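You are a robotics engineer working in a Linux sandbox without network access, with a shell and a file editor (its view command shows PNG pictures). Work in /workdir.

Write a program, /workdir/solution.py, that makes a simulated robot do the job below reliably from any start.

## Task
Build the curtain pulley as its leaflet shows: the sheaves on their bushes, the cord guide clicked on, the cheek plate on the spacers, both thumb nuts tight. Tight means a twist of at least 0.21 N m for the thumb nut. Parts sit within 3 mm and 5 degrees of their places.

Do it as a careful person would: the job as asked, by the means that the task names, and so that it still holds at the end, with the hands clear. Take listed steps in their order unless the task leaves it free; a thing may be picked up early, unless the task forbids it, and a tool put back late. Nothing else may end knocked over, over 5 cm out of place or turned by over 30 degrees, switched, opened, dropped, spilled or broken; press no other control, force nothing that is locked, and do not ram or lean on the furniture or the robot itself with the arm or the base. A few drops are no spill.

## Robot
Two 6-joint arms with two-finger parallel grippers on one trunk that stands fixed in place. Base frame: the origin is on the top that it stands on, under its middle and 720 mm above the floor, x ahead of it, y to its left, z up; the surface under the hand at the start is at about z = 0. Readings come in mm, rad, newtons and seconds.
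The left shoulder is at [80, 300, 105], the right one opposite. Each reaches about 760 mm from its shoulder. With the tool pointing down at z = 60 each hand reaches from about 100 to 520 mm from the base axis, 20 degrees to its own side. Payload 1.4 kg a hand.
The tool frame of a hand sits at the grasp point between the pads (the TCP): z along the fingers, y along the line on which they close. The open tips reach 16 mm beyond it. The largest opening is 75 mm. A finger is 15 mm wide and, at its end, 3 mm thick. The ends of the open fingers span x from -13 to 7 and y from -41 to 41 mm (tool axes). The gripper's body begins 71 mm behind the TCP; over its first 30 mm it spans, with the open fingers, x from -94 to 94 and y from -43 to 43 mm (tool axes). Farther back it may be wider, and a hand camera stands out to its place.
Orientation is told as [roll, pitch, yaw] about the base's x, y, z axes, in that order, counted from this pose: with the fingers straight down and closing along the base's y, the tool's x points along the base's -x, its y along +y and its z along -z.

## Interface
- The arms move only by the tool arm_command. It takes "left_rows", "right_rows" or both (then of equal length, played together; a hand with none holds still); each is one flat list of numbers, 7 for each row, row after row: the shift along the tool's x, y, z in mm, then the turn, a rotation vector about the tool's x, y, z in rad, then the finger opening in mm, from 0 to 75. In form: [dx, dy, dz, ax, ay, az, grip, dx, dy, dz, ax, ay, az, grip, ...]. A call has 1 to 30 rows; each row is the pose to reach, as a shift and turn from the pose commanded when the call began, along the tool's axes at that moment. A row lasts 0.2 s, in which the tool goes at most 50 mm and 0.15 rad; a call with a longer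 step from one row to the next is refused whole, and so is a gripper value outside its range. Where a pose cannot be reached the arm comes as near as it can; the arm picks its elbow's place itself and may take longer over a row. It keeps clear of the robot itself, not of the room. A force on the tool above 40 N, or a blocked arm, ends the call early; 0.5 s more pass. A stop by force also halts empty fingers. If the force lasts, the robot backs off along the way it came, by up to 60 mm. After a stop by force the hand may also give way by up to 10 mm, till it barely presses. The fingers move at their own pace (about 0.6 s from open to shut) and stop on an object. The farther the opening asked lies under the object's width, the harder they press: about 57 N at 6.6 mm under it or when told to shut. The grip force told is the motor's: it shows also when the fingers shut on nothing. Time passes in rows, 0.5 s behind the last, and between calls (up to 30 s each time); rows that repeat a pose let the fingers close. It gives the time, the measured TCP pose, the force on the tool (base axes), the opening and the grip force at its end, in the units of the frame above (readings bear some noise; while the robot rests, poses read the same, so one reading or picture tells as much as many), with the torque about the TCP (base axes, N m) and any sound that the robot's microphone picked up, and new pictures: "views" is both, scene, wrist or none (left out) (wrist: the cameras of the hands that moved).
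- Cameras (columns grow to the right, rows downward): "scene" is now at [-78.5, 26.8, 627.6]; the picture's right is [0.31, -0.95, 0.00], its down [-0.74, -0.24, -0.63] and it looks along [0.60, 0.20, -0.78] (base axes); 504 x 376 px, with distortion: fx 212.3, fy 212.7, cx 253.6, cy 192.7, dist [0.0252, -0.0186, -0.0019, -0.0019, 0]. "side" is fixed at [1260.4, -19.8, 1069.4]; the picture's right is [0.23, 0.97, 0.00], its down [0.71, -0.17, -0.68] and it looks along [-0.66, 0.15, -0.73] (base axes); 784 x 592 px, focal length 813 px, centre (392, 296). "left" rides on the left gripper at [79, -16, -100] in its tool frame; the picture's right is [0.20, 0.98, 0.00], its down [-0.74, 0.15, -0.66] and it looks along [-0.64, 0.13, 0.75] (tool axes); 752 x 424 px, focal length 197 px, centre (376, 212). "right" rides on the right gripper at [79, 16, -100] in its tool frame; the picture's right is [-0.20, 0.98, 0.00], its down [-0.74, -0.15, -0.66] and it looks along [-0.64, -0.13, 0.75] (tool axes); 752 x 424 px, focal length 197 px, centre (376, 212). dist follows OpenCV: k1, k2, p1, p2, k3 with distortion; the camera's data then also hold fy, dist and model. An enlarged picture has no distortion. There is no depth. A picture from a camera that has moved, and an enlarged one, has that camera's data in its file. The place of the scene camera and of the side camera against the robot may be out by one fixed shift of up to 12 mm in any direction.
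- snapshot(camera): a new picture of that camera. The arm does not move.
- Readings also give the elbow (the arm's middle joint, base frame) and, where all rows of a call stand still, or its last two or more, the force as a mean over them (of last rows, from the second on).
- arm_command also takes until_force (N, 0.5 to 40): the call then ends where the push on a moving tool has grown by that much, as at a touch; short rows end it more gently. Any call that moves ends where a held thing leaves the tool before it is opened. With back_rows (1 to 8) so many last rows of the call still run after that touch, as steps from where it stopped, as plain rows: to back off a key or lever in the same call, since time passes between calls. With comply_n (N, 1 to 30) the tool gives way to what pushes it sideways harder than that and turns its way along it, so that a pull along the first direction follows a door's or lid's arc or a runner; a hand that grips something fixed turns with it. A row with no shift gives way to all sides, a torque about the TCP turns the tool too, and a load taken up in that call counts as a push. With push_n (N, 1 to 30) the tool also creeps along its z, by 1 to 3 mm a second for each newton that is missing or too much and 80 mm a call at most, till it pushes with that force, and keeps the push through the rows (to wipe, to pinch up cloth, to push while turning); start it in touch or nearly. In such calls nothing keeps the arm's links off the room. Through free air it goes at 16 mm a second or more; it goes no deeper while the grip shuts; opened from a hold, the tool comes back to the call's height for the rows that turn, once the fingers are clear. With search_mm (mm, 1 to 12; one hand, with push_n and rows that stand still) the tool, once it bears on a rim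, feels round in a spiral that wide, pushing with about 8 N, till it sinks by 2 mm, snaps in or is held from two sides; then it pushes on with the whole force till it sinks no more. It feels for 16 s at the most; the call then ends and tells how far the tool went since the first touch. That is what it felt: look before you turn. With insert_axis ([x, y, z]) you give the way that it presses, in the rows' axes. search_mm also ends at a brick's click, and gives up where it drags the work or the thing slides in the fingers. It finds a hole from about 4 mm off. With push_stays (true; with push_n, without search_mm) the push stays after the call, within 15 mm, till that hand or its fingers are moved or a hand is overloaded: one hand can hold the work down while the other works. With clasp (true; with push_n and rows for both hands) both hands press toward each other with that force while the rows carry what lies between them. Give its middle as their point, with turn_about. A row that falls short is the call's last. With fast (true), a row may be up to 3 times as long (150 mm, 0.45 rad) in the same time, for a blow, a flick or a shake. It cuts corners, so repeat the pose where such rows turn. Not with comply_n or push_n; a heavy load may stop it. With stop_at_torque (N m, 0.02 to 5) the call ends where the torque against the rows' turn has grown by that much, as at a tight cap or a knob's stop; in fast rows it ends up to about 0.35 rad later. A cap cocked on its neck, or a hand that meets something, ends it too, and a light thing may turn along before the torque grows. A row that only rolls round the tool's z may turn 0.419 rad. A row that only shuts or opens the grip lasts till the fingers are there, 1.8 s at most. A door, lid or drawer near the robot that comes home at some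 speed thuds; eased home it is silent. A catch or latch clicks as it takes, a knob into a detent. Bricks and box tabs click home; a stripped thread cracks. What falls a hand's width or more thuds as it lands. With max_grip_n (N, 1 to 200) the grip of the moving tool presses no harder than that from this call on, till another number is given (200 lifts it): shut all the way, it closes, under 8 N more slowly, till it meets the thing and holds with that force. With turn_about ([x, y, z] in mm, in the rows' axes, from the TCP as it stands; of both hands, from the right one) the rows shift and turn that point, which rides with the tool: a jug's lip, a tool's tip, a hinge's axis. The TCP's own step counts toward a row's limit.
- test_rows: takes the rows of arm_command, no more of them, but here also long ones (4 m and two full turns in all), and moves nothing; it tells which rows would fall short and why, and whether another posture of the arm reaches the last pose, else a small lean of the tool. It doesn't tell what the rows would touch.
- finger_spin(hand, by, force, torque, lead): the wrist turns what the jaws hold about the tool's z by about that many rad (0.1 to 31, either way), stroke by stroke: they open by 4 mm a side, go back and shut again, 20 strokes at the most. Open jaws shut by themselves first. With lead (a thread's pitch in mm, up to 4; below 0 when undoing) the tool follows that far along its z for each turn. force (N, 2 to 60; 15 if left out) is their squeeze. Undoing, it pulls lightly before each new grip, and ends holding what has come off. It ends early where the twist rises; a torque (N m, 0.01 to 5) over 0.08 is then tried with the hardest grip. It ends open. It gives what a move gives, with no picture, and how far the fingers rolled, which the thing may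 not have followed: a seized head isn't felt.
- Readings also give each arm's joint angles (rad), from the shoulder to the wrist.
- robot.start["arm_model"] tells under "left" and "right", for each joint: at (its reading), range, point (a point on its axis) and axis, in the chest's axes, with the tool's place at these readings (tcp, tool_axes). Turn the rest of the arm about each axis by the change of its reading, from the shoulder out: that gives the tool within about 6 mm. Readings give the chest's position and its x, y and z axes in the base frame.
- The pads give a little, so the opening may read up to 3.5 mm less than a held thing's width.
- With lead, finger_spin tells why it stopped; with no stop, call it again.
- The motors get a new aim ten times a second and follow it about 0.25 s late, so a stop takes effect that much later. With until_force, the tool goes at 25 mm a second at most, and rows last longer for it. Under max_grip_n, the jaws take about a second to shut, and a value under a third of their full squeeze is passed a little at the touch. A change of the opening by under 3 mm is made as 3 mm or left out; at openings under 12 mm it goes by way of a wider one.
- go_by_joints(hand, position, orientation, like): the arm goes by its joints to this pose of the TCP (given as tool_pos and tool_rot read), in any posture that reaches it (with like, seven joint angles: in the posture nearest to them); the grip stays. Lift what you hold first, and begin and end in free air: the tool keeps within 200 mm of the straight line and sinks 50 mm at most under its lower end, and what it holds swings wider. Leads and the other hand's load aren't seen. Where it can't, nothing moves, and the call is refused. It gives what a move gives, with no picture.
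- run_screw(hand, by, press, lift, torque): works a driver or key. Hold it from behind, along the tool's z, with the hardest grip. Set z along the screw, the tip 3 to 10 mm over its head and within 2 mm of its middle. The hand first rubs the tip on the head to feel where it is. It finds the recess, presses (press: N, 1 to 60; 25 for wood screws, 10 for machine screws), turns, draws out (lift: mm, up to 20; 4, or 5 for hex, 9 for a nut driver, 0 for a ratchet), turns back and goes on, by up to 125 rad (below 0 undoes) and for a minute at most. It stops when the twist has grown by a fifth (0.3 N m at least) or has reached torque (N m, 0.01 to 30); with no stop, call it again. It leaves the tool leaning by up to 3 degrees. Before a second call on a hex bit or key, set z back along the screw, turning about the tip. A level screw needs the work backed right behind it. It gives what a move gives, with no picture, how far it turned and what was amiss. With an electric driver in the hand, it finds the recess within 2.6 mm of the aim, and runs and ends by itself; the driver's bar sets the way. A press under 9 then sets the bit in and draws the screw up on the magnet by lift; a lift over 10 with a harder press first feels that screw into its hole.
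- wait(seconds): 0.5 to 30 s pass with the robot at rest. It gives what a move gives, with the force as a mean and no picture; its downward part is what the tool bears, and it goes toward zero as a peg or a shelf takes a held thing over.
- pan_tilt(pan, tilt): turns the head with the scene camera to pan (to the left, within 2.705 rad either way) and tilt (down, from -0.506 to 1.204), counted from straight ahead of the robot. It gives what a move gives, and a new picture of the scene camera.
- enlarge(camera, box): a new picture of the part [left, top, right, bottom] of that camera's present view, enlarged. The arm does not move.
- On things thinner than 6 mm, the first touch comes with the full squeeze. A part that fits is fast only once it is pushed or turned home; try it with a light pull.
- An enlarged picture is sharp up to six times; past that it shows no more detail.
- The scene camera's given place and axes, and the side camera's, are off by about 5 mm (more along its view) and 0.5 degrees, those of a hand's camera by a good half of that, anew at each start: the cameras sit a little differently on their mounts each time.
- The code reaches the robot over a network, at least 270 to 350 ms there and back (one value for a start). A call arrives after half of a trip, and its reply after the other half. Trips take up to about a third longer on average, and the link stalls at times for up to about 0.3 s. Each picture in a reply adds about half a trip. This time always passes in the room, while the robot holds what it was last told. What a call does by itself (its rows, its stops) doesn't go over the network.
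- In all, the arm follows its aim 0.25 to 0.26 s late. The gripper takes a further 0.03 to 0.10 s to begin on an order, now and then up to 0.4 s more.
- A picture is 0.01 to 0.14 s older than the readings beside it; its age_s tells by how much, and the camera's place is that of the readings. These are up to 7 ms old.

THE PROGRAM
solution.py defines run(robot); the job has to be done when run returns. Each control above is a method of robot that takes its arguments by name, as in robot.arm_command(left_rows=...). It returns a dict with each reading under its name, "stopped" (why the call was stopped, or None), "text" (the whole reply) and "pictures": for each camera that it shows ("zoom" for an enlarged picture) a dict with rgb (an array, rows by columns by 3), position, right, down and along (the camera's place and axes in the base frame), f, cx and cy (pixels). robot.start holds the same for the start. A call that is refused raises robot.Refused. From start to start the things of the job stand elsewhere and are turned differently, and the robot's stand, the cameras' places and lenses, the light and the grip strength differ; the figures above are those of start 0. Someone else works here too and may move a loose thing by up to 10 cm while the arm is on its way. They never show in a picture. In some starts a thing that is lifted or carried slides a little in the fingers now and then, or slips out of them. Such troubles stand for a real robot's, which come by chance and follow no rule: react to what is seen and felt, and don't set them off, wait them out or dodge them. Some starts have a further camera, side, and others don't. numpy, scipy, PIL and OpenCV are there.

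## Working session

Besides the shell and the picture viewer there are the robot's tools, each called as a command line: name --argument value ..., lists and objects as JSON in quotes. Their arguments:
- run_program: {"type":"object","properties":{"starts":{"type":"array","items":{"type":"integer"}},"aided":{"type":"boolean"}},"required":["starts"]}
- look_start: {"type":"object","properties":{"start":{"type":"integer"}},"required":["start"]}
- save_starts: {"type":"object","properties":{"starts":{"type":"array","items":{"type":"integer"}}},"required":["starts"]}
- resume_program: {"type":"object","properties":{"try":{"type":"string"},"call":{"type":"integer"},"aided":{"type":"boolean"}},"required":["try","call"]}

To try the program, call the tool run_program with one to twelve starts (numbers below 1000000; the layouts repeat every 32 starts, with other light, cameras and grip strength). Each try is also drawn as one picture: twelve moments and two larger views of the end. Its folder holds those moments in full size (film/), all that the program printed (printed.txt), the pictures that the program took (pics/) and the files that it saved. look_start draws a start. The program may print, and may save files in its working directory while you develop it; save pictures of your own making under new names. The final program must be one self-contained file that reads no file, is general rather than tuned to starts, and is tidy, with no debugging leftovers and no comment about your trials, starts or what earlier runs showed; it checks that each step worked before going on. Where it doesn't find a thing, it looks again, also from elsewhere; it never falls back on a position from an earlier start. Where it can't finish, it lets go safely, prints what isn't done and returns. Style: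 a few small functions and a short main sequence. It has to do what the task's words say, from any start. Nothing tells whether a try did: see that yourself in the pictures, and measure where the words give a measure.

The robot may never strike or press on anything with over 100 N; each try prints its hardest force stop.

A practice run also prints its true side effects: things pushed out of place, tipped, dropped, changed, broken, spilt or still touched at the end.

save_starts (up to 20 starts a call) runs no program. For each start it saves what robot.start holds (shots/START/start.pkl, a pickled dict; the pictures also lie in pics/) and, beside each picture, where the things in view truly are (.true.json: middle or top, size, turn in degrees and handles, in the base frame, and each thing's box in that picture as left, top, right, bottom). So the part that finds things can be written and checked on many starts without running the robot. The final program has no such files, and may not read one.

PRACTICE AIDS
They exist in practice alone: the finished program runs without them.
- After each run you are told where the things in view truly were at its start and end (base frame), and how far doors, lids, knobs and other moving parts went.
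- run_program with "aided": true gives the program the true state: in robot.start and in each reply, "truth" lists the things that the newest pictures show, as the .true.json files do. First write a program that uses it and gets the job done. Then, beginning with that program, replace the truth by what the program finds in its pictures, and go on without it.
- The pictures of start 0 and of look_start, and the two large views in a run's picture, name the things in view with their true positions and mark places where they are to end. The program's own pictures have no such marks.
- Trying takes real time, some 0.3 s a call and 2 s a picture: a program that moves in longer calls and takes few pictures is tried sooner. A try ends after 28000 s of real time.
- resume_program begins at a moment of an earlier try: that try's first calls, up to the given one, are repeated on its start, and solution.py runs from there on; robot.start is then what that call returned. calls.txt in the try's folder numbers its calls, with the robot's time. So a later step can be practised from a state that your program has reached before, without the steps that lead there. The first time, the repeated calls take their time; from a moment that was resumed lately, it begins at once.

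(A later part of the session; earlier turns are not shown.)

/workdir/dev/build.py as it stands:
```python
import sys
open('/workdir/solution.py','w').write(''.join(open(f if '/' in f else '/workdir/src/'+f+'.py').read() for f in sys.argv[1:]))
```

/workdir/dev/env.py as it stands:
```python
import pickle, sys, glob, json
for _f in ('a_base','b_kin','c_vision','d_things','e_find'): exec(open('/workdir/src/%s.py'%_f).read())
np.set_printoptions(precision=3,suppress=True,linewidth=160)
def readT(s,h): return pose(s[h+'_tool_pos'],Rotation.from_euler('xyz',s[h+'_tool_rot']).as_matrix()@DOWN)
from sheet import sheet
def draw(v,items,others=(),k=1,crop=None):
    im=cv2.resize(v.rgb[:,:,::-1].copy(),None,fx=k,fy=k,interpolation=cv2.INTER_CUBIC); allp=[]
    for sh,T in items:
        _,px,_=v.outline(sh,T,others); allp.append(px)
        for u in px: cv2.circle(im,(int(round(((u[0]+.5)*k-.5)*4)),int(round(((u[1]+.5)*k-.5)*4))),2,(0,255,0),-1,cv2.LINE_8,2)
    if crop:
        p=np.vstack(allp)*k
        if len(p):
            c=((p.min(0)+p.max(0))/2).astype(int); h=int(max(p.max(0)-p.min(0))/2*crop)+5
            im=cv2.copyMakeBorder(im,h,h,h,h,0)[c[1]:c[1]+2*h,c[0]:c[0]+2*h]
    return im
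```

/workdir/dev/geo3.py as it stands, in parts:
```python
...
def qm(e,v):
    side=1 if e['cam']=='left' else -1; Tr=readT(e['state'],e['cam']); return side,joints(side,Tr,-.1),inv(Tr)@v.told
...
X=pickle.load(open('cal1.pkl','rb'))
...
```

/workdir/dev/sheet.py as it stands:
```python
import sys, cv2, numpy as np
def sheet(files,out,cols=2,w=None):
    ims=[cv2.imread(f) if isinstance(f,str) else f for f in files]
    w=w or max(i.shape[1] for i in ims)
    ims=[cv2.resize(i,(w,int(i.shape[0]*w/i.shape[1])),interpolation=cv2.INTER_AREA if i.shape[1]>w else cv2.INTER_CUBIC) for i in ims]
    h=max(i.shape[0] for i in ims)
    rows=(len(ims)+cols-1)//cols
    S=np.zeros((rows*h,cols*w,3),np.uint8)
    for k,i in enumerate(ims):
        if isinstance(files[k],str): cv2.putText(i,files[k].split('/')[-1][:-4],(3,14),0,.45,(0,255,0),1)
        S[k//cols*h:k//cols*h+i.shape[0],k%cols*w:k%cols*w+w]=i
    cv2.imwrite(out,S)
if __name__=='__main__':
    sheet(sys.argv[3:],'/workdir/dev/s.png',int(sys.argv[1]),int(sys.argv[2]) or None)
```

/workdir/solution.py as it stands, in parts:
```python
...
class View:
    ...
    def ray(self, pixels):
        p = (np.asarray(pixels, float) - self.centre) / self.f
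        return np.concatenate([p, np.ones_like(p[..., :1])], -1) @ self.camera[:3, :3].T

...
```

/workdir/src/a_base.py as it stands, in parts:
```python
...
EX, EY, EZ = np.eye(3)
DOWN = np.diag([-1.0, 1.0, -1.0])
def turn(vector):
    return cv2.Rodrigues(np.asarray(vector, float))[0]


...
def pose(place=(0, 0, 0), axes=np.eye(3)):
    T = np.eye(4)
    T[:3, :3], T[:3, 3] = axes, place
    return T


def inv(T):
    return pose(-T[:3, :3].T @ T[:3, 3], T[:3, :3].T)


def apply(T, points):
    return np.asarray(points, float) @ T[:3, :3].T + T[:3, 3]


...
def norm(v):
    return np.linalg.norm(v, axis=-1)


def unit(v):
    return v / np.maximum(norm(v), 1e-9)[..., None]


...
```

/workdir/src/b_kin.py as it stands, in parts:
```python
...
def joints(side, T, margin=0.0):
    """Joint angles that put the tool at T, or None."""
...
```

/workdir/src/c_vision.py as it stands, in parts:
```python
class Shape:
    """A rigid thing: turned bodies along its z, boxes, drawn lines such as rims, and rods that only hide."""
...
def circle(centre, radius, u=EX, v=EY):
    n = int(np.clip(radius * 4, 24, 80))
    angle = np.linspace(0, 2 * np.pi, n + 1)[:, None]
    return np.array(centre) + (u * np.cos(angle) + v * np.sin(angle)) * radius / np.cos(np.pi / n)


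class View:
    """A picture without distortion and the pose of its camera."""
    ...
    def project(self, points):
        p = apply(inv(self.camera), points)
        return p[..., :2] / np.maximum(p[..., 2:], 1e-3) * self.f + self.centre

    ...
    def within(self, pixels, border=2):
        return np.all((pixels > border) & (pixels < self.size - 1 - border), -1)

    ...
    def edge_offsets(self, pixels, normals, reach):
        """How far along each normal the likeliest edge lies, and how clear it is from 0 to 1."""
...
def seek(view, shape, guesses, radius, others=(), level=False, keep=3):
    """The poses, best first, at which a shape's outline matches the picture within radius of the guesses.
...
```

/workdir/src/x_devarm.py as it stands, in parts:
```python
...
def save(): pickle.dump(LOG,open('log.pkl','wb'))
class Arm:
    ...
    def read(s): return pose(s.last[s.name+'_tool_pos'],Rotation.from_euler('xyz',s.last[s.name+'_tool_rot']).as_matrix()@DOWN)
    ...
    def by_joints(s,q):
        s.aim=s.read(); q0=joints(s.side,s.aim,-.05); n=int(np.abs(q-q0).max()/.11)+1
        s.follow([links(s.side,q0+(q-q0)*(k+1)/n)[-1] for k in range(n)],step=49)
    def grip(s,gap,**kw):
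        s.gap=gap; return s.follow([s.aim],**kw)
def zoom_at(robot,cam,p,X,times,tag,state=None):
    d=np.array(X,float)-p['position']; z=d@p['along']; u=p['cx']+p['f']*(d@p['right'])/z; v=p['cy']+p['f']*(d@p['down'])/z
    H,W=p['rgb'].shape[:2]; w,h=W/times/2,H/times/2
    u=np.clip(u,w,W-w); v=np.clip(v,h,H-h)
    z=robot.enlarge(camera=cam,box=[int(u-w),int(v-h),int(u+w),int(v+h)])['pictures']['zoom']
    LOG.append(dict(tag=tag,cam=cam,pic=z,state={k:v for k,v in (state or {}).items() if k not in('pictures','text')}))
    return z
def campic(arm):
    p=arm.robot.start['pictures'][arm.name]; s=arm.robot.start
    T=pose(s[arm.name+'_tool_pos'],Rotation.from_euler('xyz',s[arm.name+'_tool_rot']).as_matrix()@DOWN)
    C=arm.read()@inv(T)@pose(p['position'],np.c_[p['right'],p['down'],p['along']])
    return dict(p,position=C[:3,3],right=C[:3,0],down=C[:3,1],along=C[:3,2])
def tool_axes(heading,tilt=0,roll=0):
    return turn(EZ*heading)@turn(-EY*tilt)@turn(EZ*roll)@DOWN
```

View /workdir/start0/pics/000_side.png

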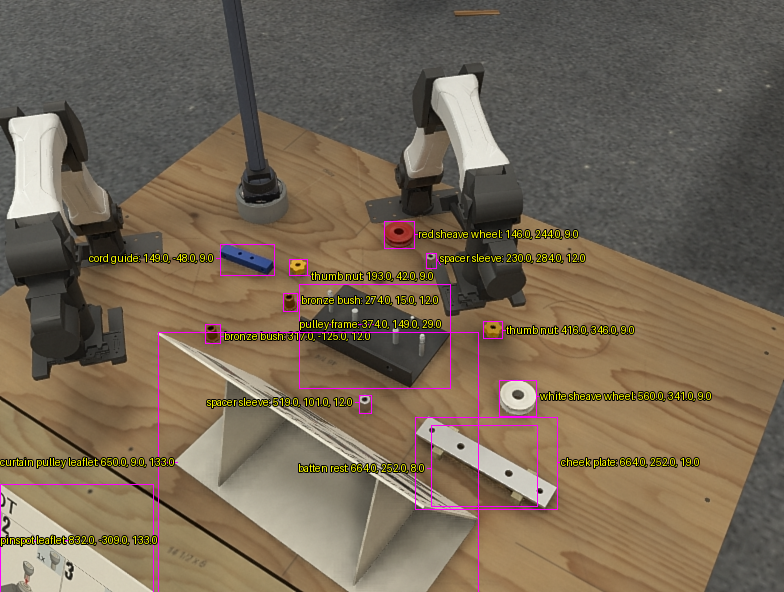

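View /workdir/dev/layouts.png

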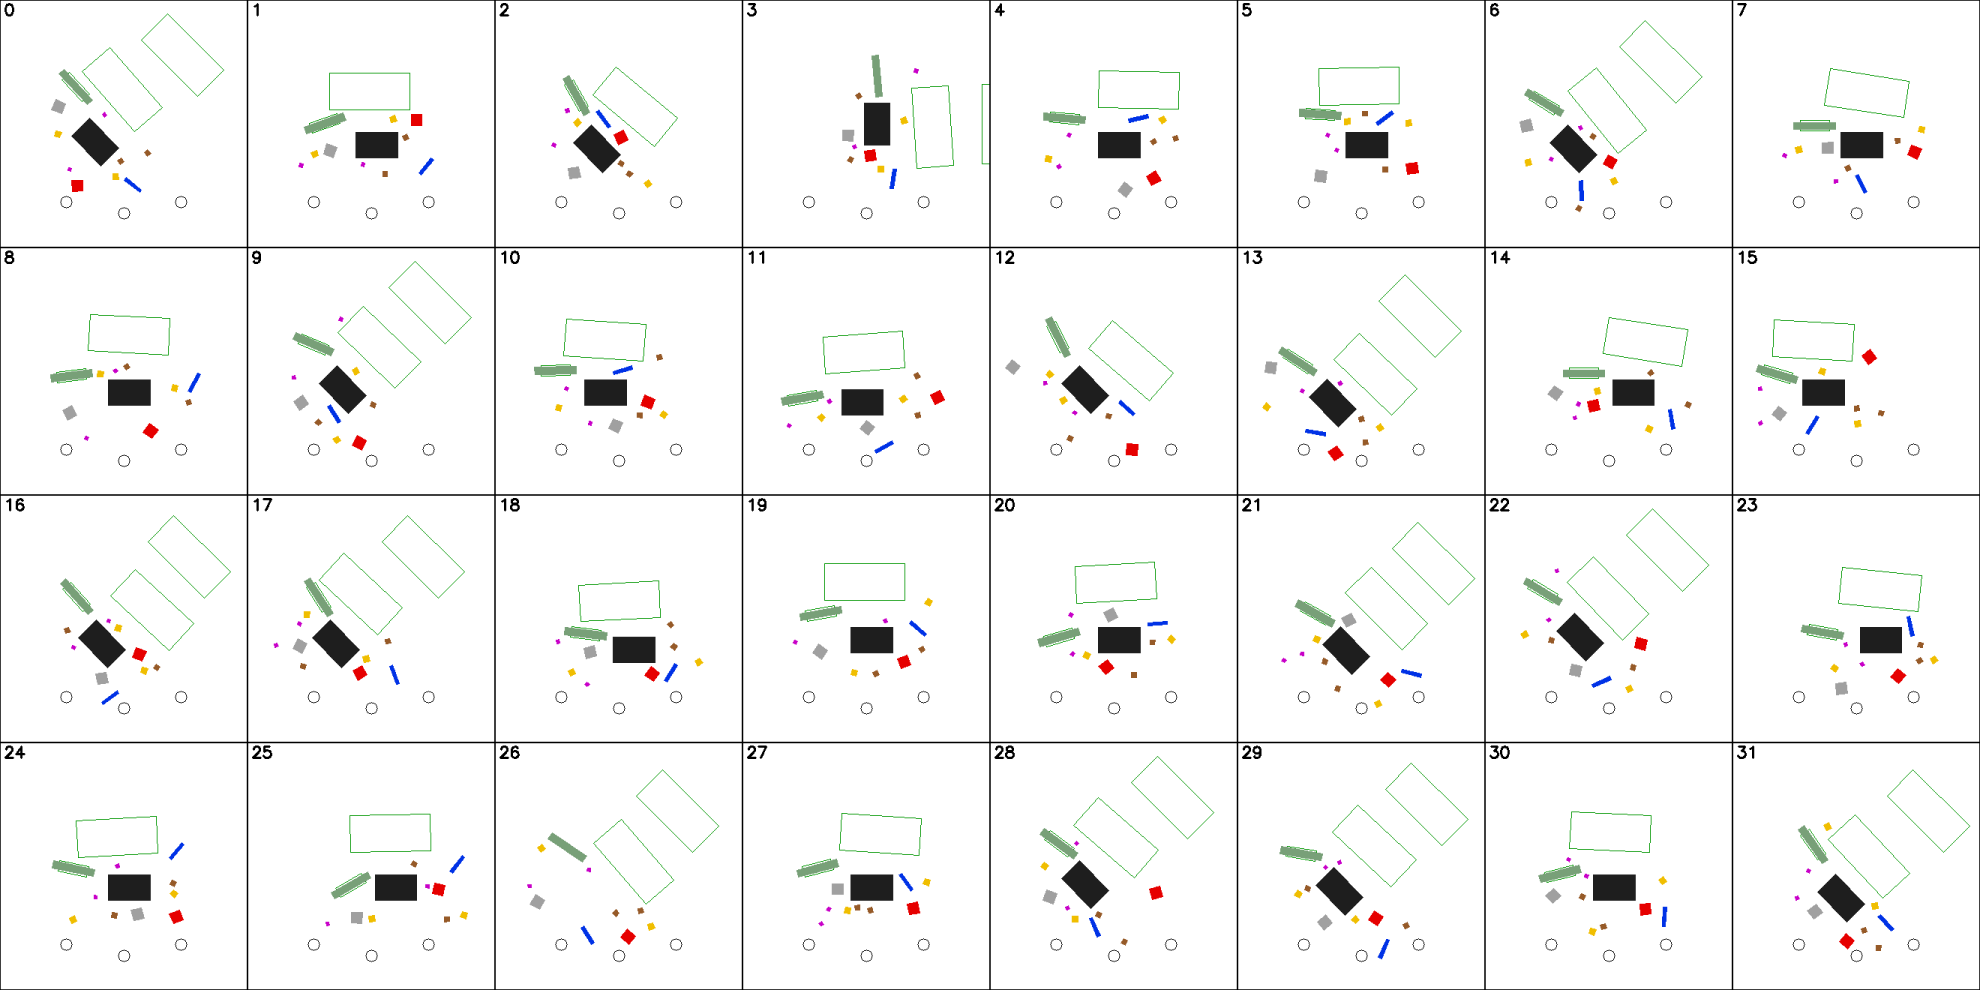

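```bash
cd /workdir && cat src/x_collect2.py && cd dev && python3 -c "
from env import *
L=pickle.load(open('../runs/007_start1/log.pkl','rb'))
for i,e in enumerate(L): print(i,e['tag'],e['cam'],e['pic']['rgb'].shape,round(e['pic']['f']),e['state'].get('left_finger_gap'),e['state'].get('right_finger_gap')) if not 'truth' in e or e['truth'] is None else None
"
```

```text
def run(robot):
    TT=robot.start['truth']
    L,R=Arm(robot,'left'),Arm(robot,'right')
    park=np.array([1.7,-0.3,1.9,1.45,0,0])
    for a in (L,R):
        a.by_joints(park*[0,1,1,1,1,1]); a.by_joints(park*[a.side,1,1,1,1,1])
    r=robot.pan_tilt(pan=0,tilt=1.0); p=r['pictures']['scene']; LOG.append(dict(tag='scene',pic=p))
    for t in TT:
        if 'leaf' not in t['name']: zoom_at(robot,'scene',p,t['centre'],6,'s '+t['name']); LOG[-1]['truth']=t
    rng=np.random.default_rng(2)
    for a,names in ((R,['bronze bush','red sheave wheel','thumb nut','cord guide']),(L,['spacer sleeve','white sheave wheel','cheek plate','thumb nut'])):
        a.by_joints(park*[0,1,1,1,1,1])
        for name in names:
            t=min((t for t in TT if t['name']==name),key=lambda t:np.hypot(t['centre'][0]-60,t['centre'][1]-300*a.side)); F=np.array(t['centre'])
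            n=0
            while n<6:
                head=np.arctan2(F[1]-300*a.side,F[0]-60)
                X=F+rng.uniform([-90,-90,0],[60,90,0]); X[2]=rng.uniform(90,120)
                A=turn(EZ*head)@turn(-EY*rng.uniform(0,.5))@turn(EX*rng.uniform(-.3,.3))@turn(EZ*rng.uniform(-1.7,1.7))@DOWN
                P=pose(X,A); q=joints(a.side,P,.1)
                if q is None: continue
                C=apply(inv(P),F); C=(C-[79,-16*a.side,-100]); ang=np.degrees(np.arctan2(-C[0],C[2])); 
                if not (-5<ang<28 and abs(C[1])<.4*C[2]): continue
                a.by_joints(q); n+=1
                zoom_at(robot,a.name,campic(a),F,{'cheek plate':2.2,'cord guide':4}.get(name,5.5),name,a.last); LOG[-1]['truth']=t
        a.by_joints(park*[0,1,1,1,1,1])
        if a is R: a.by_joints(park*[a.side,1,1,1,1,1])
    # the gripper from several sides
    for q in ([-.8,.1,1.3,.3,0,0],[-.8,.1,1.3,.3,0,1.57],[-.8,.1,1.3,.3,0,-1.57],[-.8,.1,1.5,1.2,0,0],[-.8,.1,1.5,1.2,0,1.5],[-.8,.1,1.5,1.2,0,-1.2]):
        L.by_joints(np.array(q)); T=L.read()
        for cam,pp in (('scene',p),('side',robot.start['pictures']['side'])):
            d=norm(pp['position']-T[:3,3]); zoom_at(robot,cam,pp,apply(T,(0,0,-70)),min(6,pp['rgb'].shape[0]/(260*pp['f']/d)),'grip',L.last)
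    for g in (75,50,25,0):
        L.grip(g); zoom_at(robot,'left',campic(L),apply(L.read(),(0,0,-5)),2.5,'fingers',L.last); print(L.last['left_finger_gap'],L.last['left_gripper_force'])
    save()Traceback (most recent call last):
  File "<string>", line 4, in <module>
    for i,e in enumerate(L): print(i,e['tag'],e['cam'],e['pic']['rgb'].shape,round(e['pic']['f']),e['state'].get('left_finger_gap'),e['state'].get('right_finger_gap')) if not 'truth' in e or e['truth'] is None else None
                                              ~^^^^^^^
KeyError: 'cam'
```

```bash
cd /workdir/dev && cat > t_fing.py <<'EOF'
from geo3 import *
ims=[]
for e in L:
    if e['tag']=='fingers':
        v=View(e['pic']); side,q,M=qm(e,v); x=X['left'].reshape(3,6); v.camera=M@pose(x[1,:3],turn(x[1,3:]/100))
        g=e['state']['left_finger_gap']; im=cv2.convertScaleAbs(v.rgb[:,:,::-1],alpha=1.8)
        for s in(-1,1):
            for p,c in(((0,s*g/2,0),(0,255,0)),((0,s*g/2,16),(0,0,255)),((-13,s*g/2,0),(255,0,0)),((7,s*g/2,0),(255,255,0))):
                cv2.circle(im,tuple(v.project(np.array(p,float)).astype(int)),2,c,-1)
        ims.append(im); print(g,v.f,v.size)
sheet(ims,'s.png',2,900)
print(X)
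EOF
python3 t_fing.py
```

```text
75.0 492.6 [752 424]
50.0 492.6 [752 424]
25.0 492.6 [752 424]
0.0 492.6 [752 424]
{'left': array([ 0.255,  1.897, -0.375, -2.202,  1.97 , -0.005, -0.739, -2.113, -4.399,  0.237, -0.329,  0.293, -4.764,  1.04 , -0.032,  0.914, -1.875,  0.255]), 'right': array([ -0.307,   0.411,  -0.345,  -6.706,  -1.043,   4.458,   3.686,   3.354,  -3.718,   0.453,  -2.328,   2.54 , -17.204,  -3.008,   0.597,  -0.395,  -0.356,
        -0.306])}
```

View /workdir/dev/s.png

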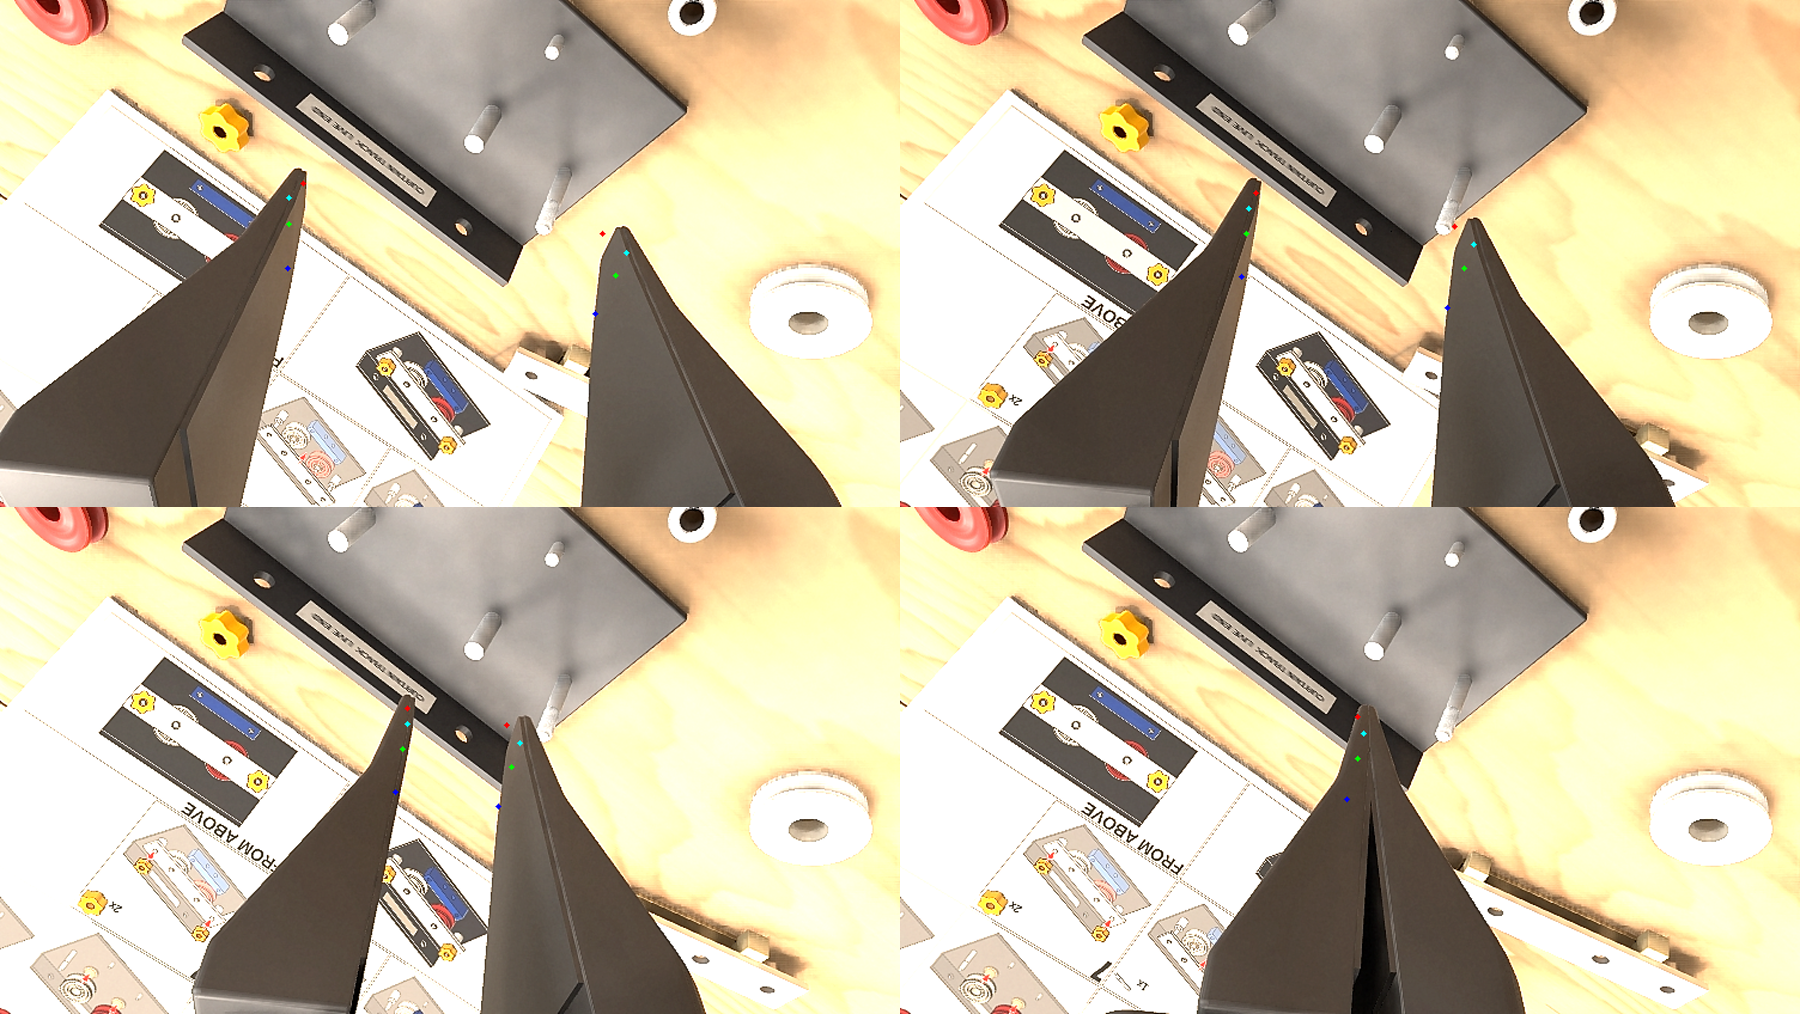

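```bash
cd /workdir && cat > src/x_collect3.py <<'EOF'

def run(robot):
    L,R=Arm(robot,'left'),Arm(robot,'right')
    for a in (L,R):
        a.by_joints(np.array([0,-0.3,1.9,1.45,0,0]))
    for a in (L,R):
        a.by_joints(np.array([-.3*a.side,0.1,1.7,1.35,0,0]))
        for g in (75,55,35,18,0):
            a.grip(g); a.grip(g)
            for t,z in ((2.0,-15),(5,3)):
                zoom_at(robot,a.name,campic(a),apply(a.read(),(0,0,z)),t,'fingers',a.last)
            print(a.last[a.name+'_finger_gap'],a.last[a.name+'_gripper_force'])
        a.grip(40)
    # the left gripper seen by the right camera
    TL=pose((300,30,200),turn(EZ*-1.0)@turn(-EY*1.45)@DOWN)
    for roll in (0,1.57,-1.57,.8,-.8):
        q=joints(1,TL@pose(axes=turn(EZ*roll)),.02)
        if q is None: print('no',roll); continue
        L.by_joints(q)
        for k,(P,tilt) in enumerate((((330,-140,330),1.2),((230,-120,300),1.0))):
            head=np.arctan2(P[1]+300,P[0]-60)
            for tl in np.arange(tilt,2,.1):
                qq=joints(-1,pose(P,tool_axes(head+.5,tl)),.02)
                if qq is not None: break
            if qq is None: continue
            R.by_joints(qq)
            zoom_at(robot,'right',campic(R),apply(L.read(),(-20,0,-50)),2.2,'other',R.last)
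    save()
EOF
python3 - <<'EOF'
import sys; sys.path.insert(0,'dev')
from env import *
exec(open('/workdir/src/x_devarm.py').read())
TL=pose((300,30,200),turn(EZ*-1.0)@turn(-EY*1.45)@DOWN)
for roll in (0,1.57,-1.57,.8,-.8): print(joints(1,TL@pose(axes=turn(EZ*roll)),.02))
for k,(P,tilt) in enumerate((((330,-140,330),1.2),((230,-120,300),1.0))):
    head=np.arctan2(P[1]+300,P[0]-60)
    for tl in np.arange(tilt,2,.1):
        qq=joints(-1,pose(P,tool_axes(head+.5,tl)),.02)
        if qq is not None: print(tl,qq); break
EOF
```

```text
[-0.723 -0.53   2.58  -0.353  0.275  0.034]
[-0.938 -0.516  2.759 -0.551  0.061  1.577]
[-0.518 -0.384  2.689 -0.598  0.478 -1.507]
[-0.876 -0.553  2.645 -0.4    0.123  0.815]
[-0.578 -0.463  2.6   -0.434  0.419 -0.746]
1.2 [ 0.2   -0.399  1.713  0.782 -0.762 -0.38 ]
1.0 [ 0.449 -0.494  1.708  1.137 -0.695 -0.565]
```

```bash
cd /workdir && python3 - <<'EOF'
s=open('src/x_collect3.py').read()
i=s.index("    # the left gripper")
s=s[:i]+'''    R.by_joints(joints(-1,pose((190,-130,130),tool_axes(.9,.1)),.02))
    for head,tilt in ((-.9,1.2),(-.7,.3)):
      for roll in (0,1.57,-1.57,.8,-.8):
        q=joints(1,pose((330,30,150),tool_axes(head,tilt)@turn(EZ*roll)),.02)
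        if q is None: print('no',roll); continue
        L.by_joints(q)
        zoom_at(robot,'right',campic(R),apply(L.read(),(-20,0,-50)),2.0,'other',L.last)
    save()
'''
open('src/x_collect3.py','w').write(s)
EOF
python3 dev/build.py a_base b_kin x_devarm x_collect3
```

```text
(no output)
```

run_program --starts '[1]'

```text
start 1: the program ran to its end; ended at 95 s after 67 calls; force stops 0; side effects: none; picture: runs/009_start1/film.png
truly, at the start (base frame, mm): bronze bush middle [400.0, -181.0, 12.0], turned -150.0 degrees; red sheave wheel middle [491.0, -238.0, 9.0], turned -179.0 degrees; spacer sleeve middle [252.0, 368.0, 12.0], turned 77.0 degrees; bronze bush middle [208.0, -73.0, 12.0], turned -90.0 degrees; white sheave wheel middle [329.0, 215.0, 9.0], turned -19.0 degrees; spacer sleeve middle [256.0, 43.0, 12.0], turned 79.0 degrees; cheek plate middle [473.0, 244.0, 19.0], turned -71.0 degrees; thumb nut middle [311.0, 296.0, 9.0], turned 111.0 degrees; thumb nut middle [496.0, -115.0, 9.0], turned 20.0 degrees; cord guide middle [246.0, -288.0, 9.0], turned 141.0 degrees; batten rest middle [473.0, 244.0, 8.0], turned -71.0 degrees; pulley frame middle [359.0, -30.0, 29.0], turned -90.0 degrees; curtain pulley leaflet middle [640.0, 9.0, 133.0], turned -90.0 degrees
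truly, at the end (base frame, mm): bronze bush middle [400.0, -181.0, 12.0], turned -150.0 degrees; red sheave wheel middle [491.0, -238.0, 9.0], turned -179.0 degrees; spacer sleeve middle [252.0, 368.0, 12.0], turned 77.0 degrees; bronze bush middle [208.0, -73.0, 12.0], turned -90.0 degrees; white sheave wheel middle [329.0, 215.0, 9.0], turned -19.0 degrees; spacer sleeve middle [256.0, 43.0, 12.0], turned 79.0 degrees; cheek plate middle [473.0, 244.0, 19.0], turned -71.0 degrees; thumb nut middle [311.0, 296.0, 9.0], turned 111.0 degrees; thumb nut middle [496.0, -115.0, 9.0], turned 20.0 degrees; cord guide middle [246.0, -288.0, 9.0], turned 141.0 degrees; pulley frame middle [359.0, -30.0, 29.0], turned -90.0 degrees; batten rest middle [473.0, 244.0, 8.0], turned -71.0 degrees; curtain pulley leaflet middle [640.0, 9.0, 133.0], turned -90.0 degrees
75.0 0.0
55.0 0.1
35.0 0.1
18.0 0.1
0.0 41.1
75.0 0.0
55.0 0.1
35.0 0.1
18.0 0.0
0.0 41.1
```

```bash
cd /workdir/dev && python3 - <<'EOF'
from env import *
L=pickle.load(open('../runs/009_start1/log.pkl','rb'))
g=lambda e: (255*(e['pic']['rgb'][:,:,::-1]/255.)**.6).astype(np.uint8)
sheet([g(e) for e in L if e['tag']=='other'],'s.png',3,660)
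F=[e for e in L if e['tag']=='fingers']
sheet([g(F[i]) for i in (0,5,9,10,15,19)],'s2.png',3,660)
EOF
```

```text
(no output)
```

View /workdir/dev/s.png

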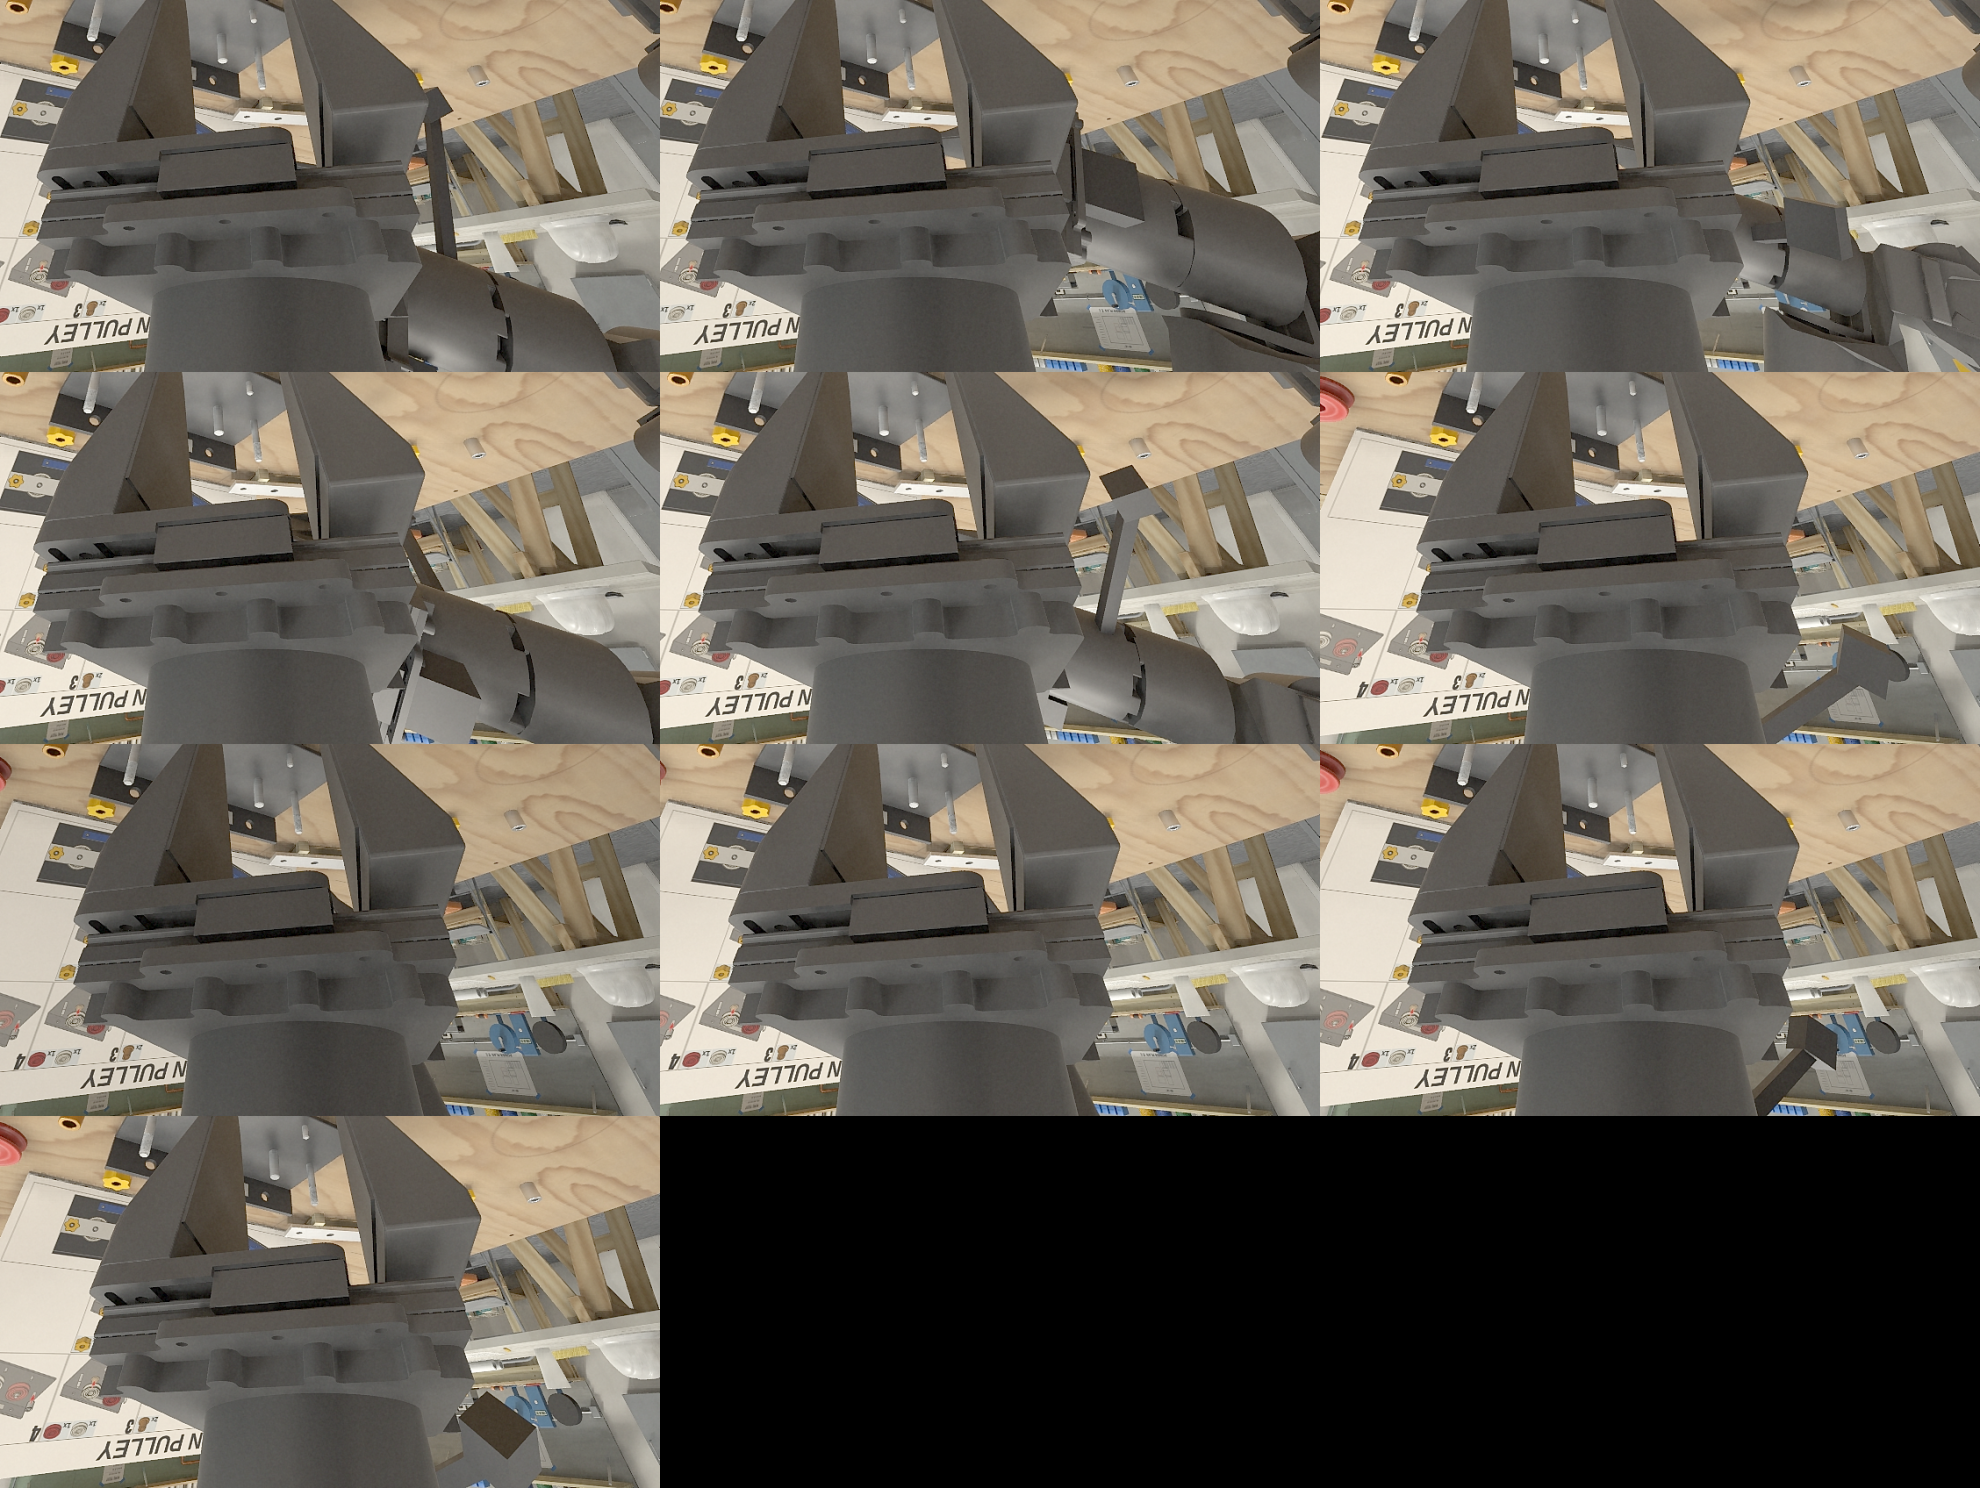

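View /workdir/dev/s2.png

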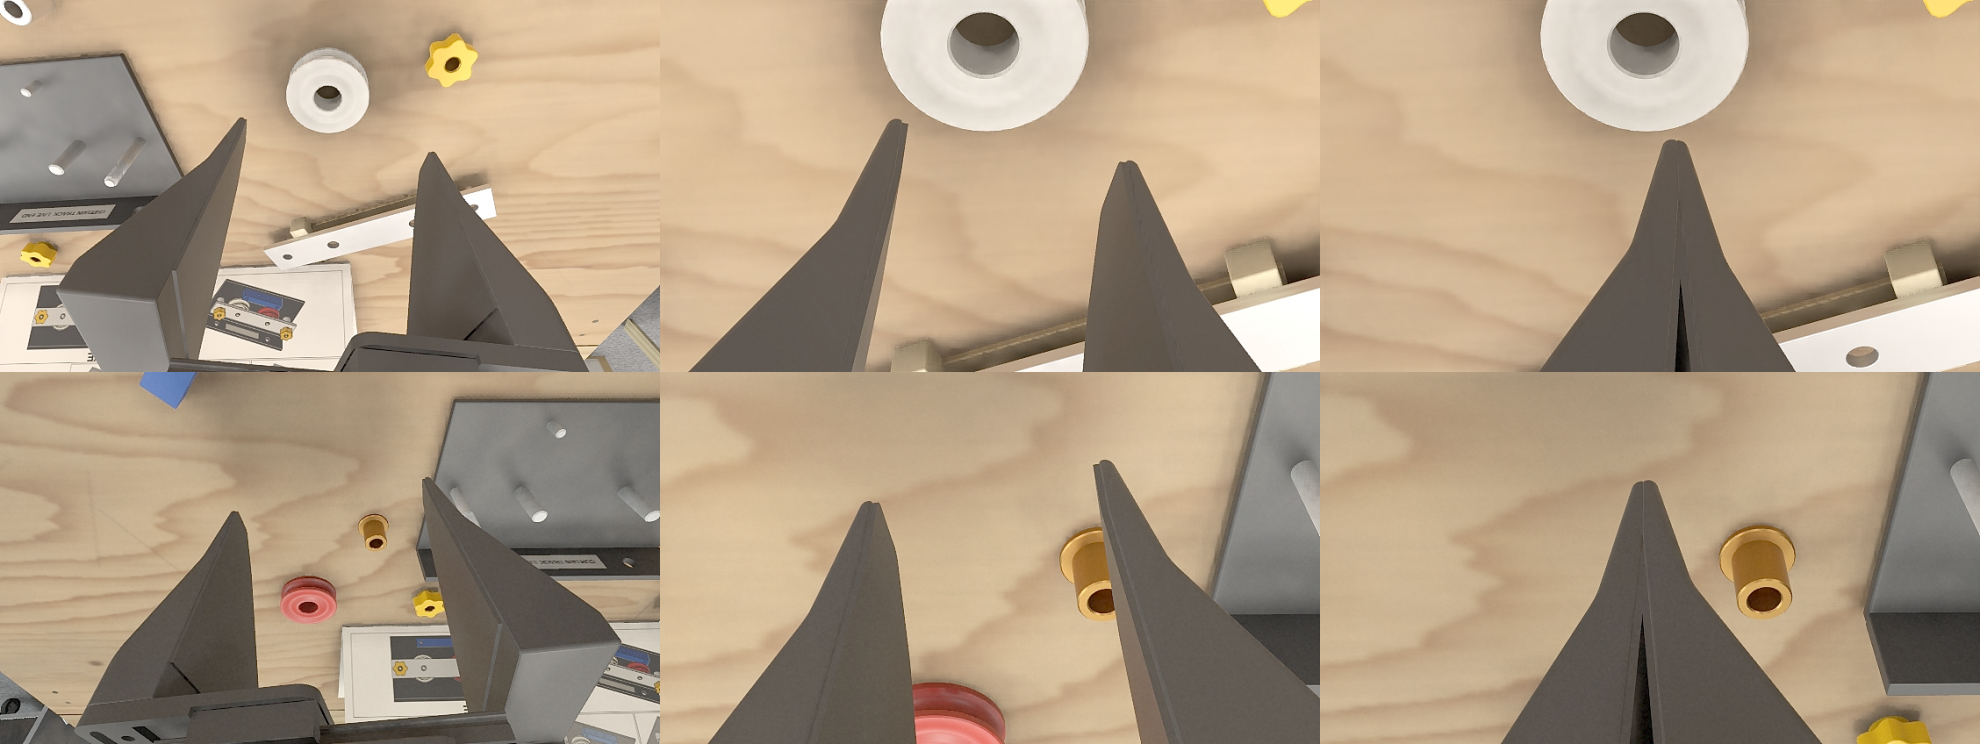

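```bash
cd /workdir/dev && cat ba.py && python3 - <<'EOF'
from env import *
L=pickle.load(open('../runs/007_start1/log.pkl','rb'))
F=[e for e in L if e['tag']=='fingers']
V={}
for e in F:
    v=View(e['pic']); v.camera=inv(readT(e['state'],'left'))@v.told; V[round(e['state']['left_finger_gap'])]=v
def tri(s,picks):
    A=[];b=[]
    for g,p in picks.items():
        v=V[g]; d=unit(v.ray(np.array(p)*752/900)); o=v.camera[:3,3]-(0,s*g/2,0); P=np.eye(3)-np.outer(d,d); A.append(P); b.append(P@o)
    x,r,*_=np.linalg.lstsq(np.vstack(A),np.hstack(b),rcond=None); return x,r
print('tipR',tri(1,{75:(622,228),50:(572,219),25:(523,210),0:(472,199)}))
print('tipL',tri(-1,{75:(299,170),50:(354,179),25:(409,189),0:(464,199)}))
print('farR',tri(1,{75:(601,262),50:(554,254),25:(506,245)}))
print('kinkR',tri(1,{75:(672,302),50:(617,291),25:(560,280),0:(500,268)}))
print('kinkL',tri(-1,{75:(240,236),50:(309,246),25:(373,255),0:(439,265)}))
print('padR',tri(1,{75:(733,495),50:(658,486),25:(582,476),0:(492,465)}))
print('padL',tri(-1,{75:(185,428),50:(274,439),25:(362,452),0:(458,461)}))
print('outL',tri(-1,{75:(12,411),50:(115,418),25:(215,425),0:(313,431)}))
print('inL',tri(-1,{75:(153,485),50:(252,492),25:(352,499)}))
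print('cornL',tri(-1,{50:(93,472),25:(195,481),0:(300,492)}))
EOF
```

```text
from env import *
def bundle(make,G,free,views,poses,spread,iters=8,others=None,reach0=2.5,verbose=True):
    G={k:v+(1e-3*(i%7+1) if k in free else 0) for i,(k,v) in enumerate(G.items())}
    for it in range(iters):
        sh=make(G); shs=[make(dict(G,**{k:G[k]+1e-5})) for k in free]
        H=np.eye(len(free))*.5; b=np.zeros(len(free)); sc=[]
        reach=reach0*max(0,1-it/(iters-3))
        for i,v in enumerate(views):
            oth=others[i] if others else ()
            T,s,_=refine([v],sh,poses[i],spread,oth,reach=reach); poses[i]=T; sc.append(s)
            eye=apply(inv(T),v.camera[:3,3]); P,W=sh.edges(eye); ok=~sh.hides(P,eye)
            px=v.project(apply(T,P)); ok&=v.within(px)
            for o,U in oth: ok&=~o.hides(apply(inv(U)@T,P),apply(inv(U),v.camera[:3,3]),.3)
            way=unit(v.project(apply(T,P+.1*W))-px)[ok]; n=np.c_[-way[:,1],way[:,0]]; px=px[ok]
            width=max(2.,reach*v.f/norm(eye)); gap,clear=v.edge_offsets(px,n,width)
            slope=np.stack([((v.project(apply(T,P[ok]+.01*a))-px)*n).sum(1)*100 for a in np.eye(3)],1)
            J=np.c_[slope,np.cross(P[ok],slope)]
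            K=np.stack([((v.project(apply(T,s2.edges(eye)[0][ok]))-px)*n).sum(1)*1e5 if len(s2.edges(eye)[0])==len(P) else np.zeros(len(px)) for s2 in shs],1)
            w=clear**2/(1+(gap/(.5*width))**2)**2
            A=np.linalg.inv(J.T@(J*w[:,None])+np.diag(1/np.square(spread))); B=J.T@(K*w[:,None])
            H+=K.T@(K*w[:,None])-B.T@A@B; b+=K.T@(w*gap)-B.T@A@(J.T@(w*gap))
        d=np.linalg.solve(H,b)
        for k,x in zip(free,d): G[k]+=x*(1.5 if it<iters-2 else 1)
    if verbose: print('score %.3f'%np.mean(sc),{k:round(float(G[k]),2) for k in G})
    return G,poses
tipR (array([ 1.397,  4.209, 14.088]), array([0.356]))
tipL (array([ 2.978,  1.878, 12.095]), array([0.197]))
farR (array([-9.091,  2.711, 12.833]), array([0.067]))
kinkR (array([  3.006,   9.087, -11.736]), array([1.07]))
kinkL (array([  3.909,  -3.646, -14.067]), array([0.276]))
padR (array([  3.886,   5.394, -55.947]), array([0.556]))
padL (array([  3.605,  -0.39 , -55.44 ]), array([1.281]))
outL (array([  5.601, -20.64 , -55.746]), array([1.903]))
inL (array([  1.969,  -1.665, -62.281]), array([0.364]))
cornL (array([  4.336, -20.827, -62.889]), array([0.203]))
```

```bash
cd /workdir/dev && cat > fing2.py <<'EOF'
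from ba import *
L=pickle.load(open('../runs/009_start1/log.pkl','rb'))
F=[e for e in L if e['tag']=='fingers']
G0=dict(xn=6,xf=-5.5,zt=16,t1=1.0,zo=14.5,to=2.6,yk=6.4,zk=-10,yo=23.5,zb=-53,xb=-40,yb=2.9,xk=6.3,xo=7,zf=15.5,xi=6.5)
def lines(g,gap,side):
    out=[]
    for s in(-1,1):
        P=lambda x,y,z:(x,s*(gap/2+y),z)
        out.append([P(g['xn'],g['to'],g['zo']),P(g['xk'],g['yk'],g['zk']),P(g['xo'],g['yo'],g['zb'])])
        if gap>34 or (gap>10 and s==side):
            out.append([P(g['xn'],0,16),P(g['xf'],0,g['zf']),P(g['xb'],g['yb'],-53)])
    return out
def mk(g,gap,side):
    sh=Shape(lines=lines(G0,gap,side),step=.5); # fixed sampling
    pts=[];ways=[]
    for l0,l in zip(lines(G0,gap,side),lines(g,gap,side)):
        for a0,b0,a,b in zip(np.array(l0,float),np.array(l0,float)[1:],np.array(l,float),np.array(l,float)[1:]):
            n=int(norm(b0-a0))+1
            pts+=[a+(b-a)*(k+.5)/n for k in range(n)]; ways+=[unit(b-a)]*n
    sh.points,sh.ways=np.array(pts),np.array(ways); return sh
V=[]
for e in F:
    v=View(e['pic']); v.camera=inv(readT(e['state'],e['cam']))@v.told; v.gap=e['state'][e['cam']+'_finger_gap']; v.side=1 if e['cam']=='left' else -1
    if v.gap>1: V.append(v)
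names=['xf','to','yk','zk','yo','xb','yb','xk','xo','zf']
def cams(x,v):
    k=len(names)+(0 if v.side>0 else 6); return pose(x[k:k+3],turn(x[k+3:k+6]/100))
x=np.r_[[G0[n] for n in names],np.zeros(12)]
for side in(1,-1):
    v=[v for v in V if v.side==side][0]; T=seek(v,mk(G0,v.gap,side),[np.eye(4)],8)[0]; k=len(names)+(0 if side>0 else 6); x[k:k+3]=T[:3,3]
x0=x.copy(); x0[len(names):]=0
for it,reach in enumerate((2,2,1.5,1,.7,.5,.4,.4)):
    g=dict(G0,**dict(zip(names,x))); obs=[]
    for v in V:
        sh=mk(g,v.gap,v.side); T=cams(x,v); P=apply(T,sh.points); px=v.project(P); way=unit(v.project(P+.1*sh.ways@T[:3,:3].T)-px); n=np.c_[-way[:,1],way[:,0]]
        gap,clear=v.edge_offsets(px,n,max(2,reach*v.f/130)); obs.append((px+n*gap[:,None],n,clear*v.within(px)))
    def res(x):
        g=dict(G0,**dict(zip(names,x)))
        return np.concatenate([((v.project(apply(cams(x,v),mk(g,v.gap,v.side).points))-p)*n).sum(1)*c for v,(p,n,c) in zip(V,obs)]+[(x-x0)*np.r_[[.3]*len(names),[.1]*3,[2]*3,[.1]*3,[2]*3]])
    r=least_squares(res,x,loss='cauchy',f_scale=.4,max_nfev=6); x=r.x; print(np.median(np.abs(r.fun)),np.percentile(np.abs(r.fun),90))
g=dict(G0,**dict(zip(names,x))); print({k:round(float(a),2) for k,a in g.items()},x[len(names):])
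ims=[]
for v in [V[i] for i in(0,5,8,13)]:
    v.rgb=(255*(v.rgb/255.)**.6).astype(np.uint8); ims.append(draw(v,[(mk(g,v.gap,v.side),cams(x,v))],k=1.3))
sheet(ims,'s.png',2)
EOF
python3 fing2.py
```

```text
0.43106288843789453 2.9682076029766975
0.3812333232384887 2.1193321325716954
0.2862993277938888 1.86951730649186
0.22045924408757928 1.5148546340616171
0.1798962770198454 1.25097315309329
0.1743992587425225 1.18965996608255
0.17799781042816282 1.1515876321931562
0.20555398861882257 1.0706260612928935
{'xn': 6.0, 'xf': -10.4, 'zt': 16.0, 't1': 1.0, 'zo': 14.5, 'to': 3.2, 'yk': 7.83, 'zk': -12.38, 'yo': 24.62, 'zb': -53.0, 'xb': -52.66, 'yb': 1.79, 'xk': 6.43, 'xo': 6.85, 'zf': 11.32, 'xi': 6.5} [-4.412  3.813  0.056  0.087  0.136  1.326 -1.715 -0.807  4.002  0.029  0.2   -0.291]
```

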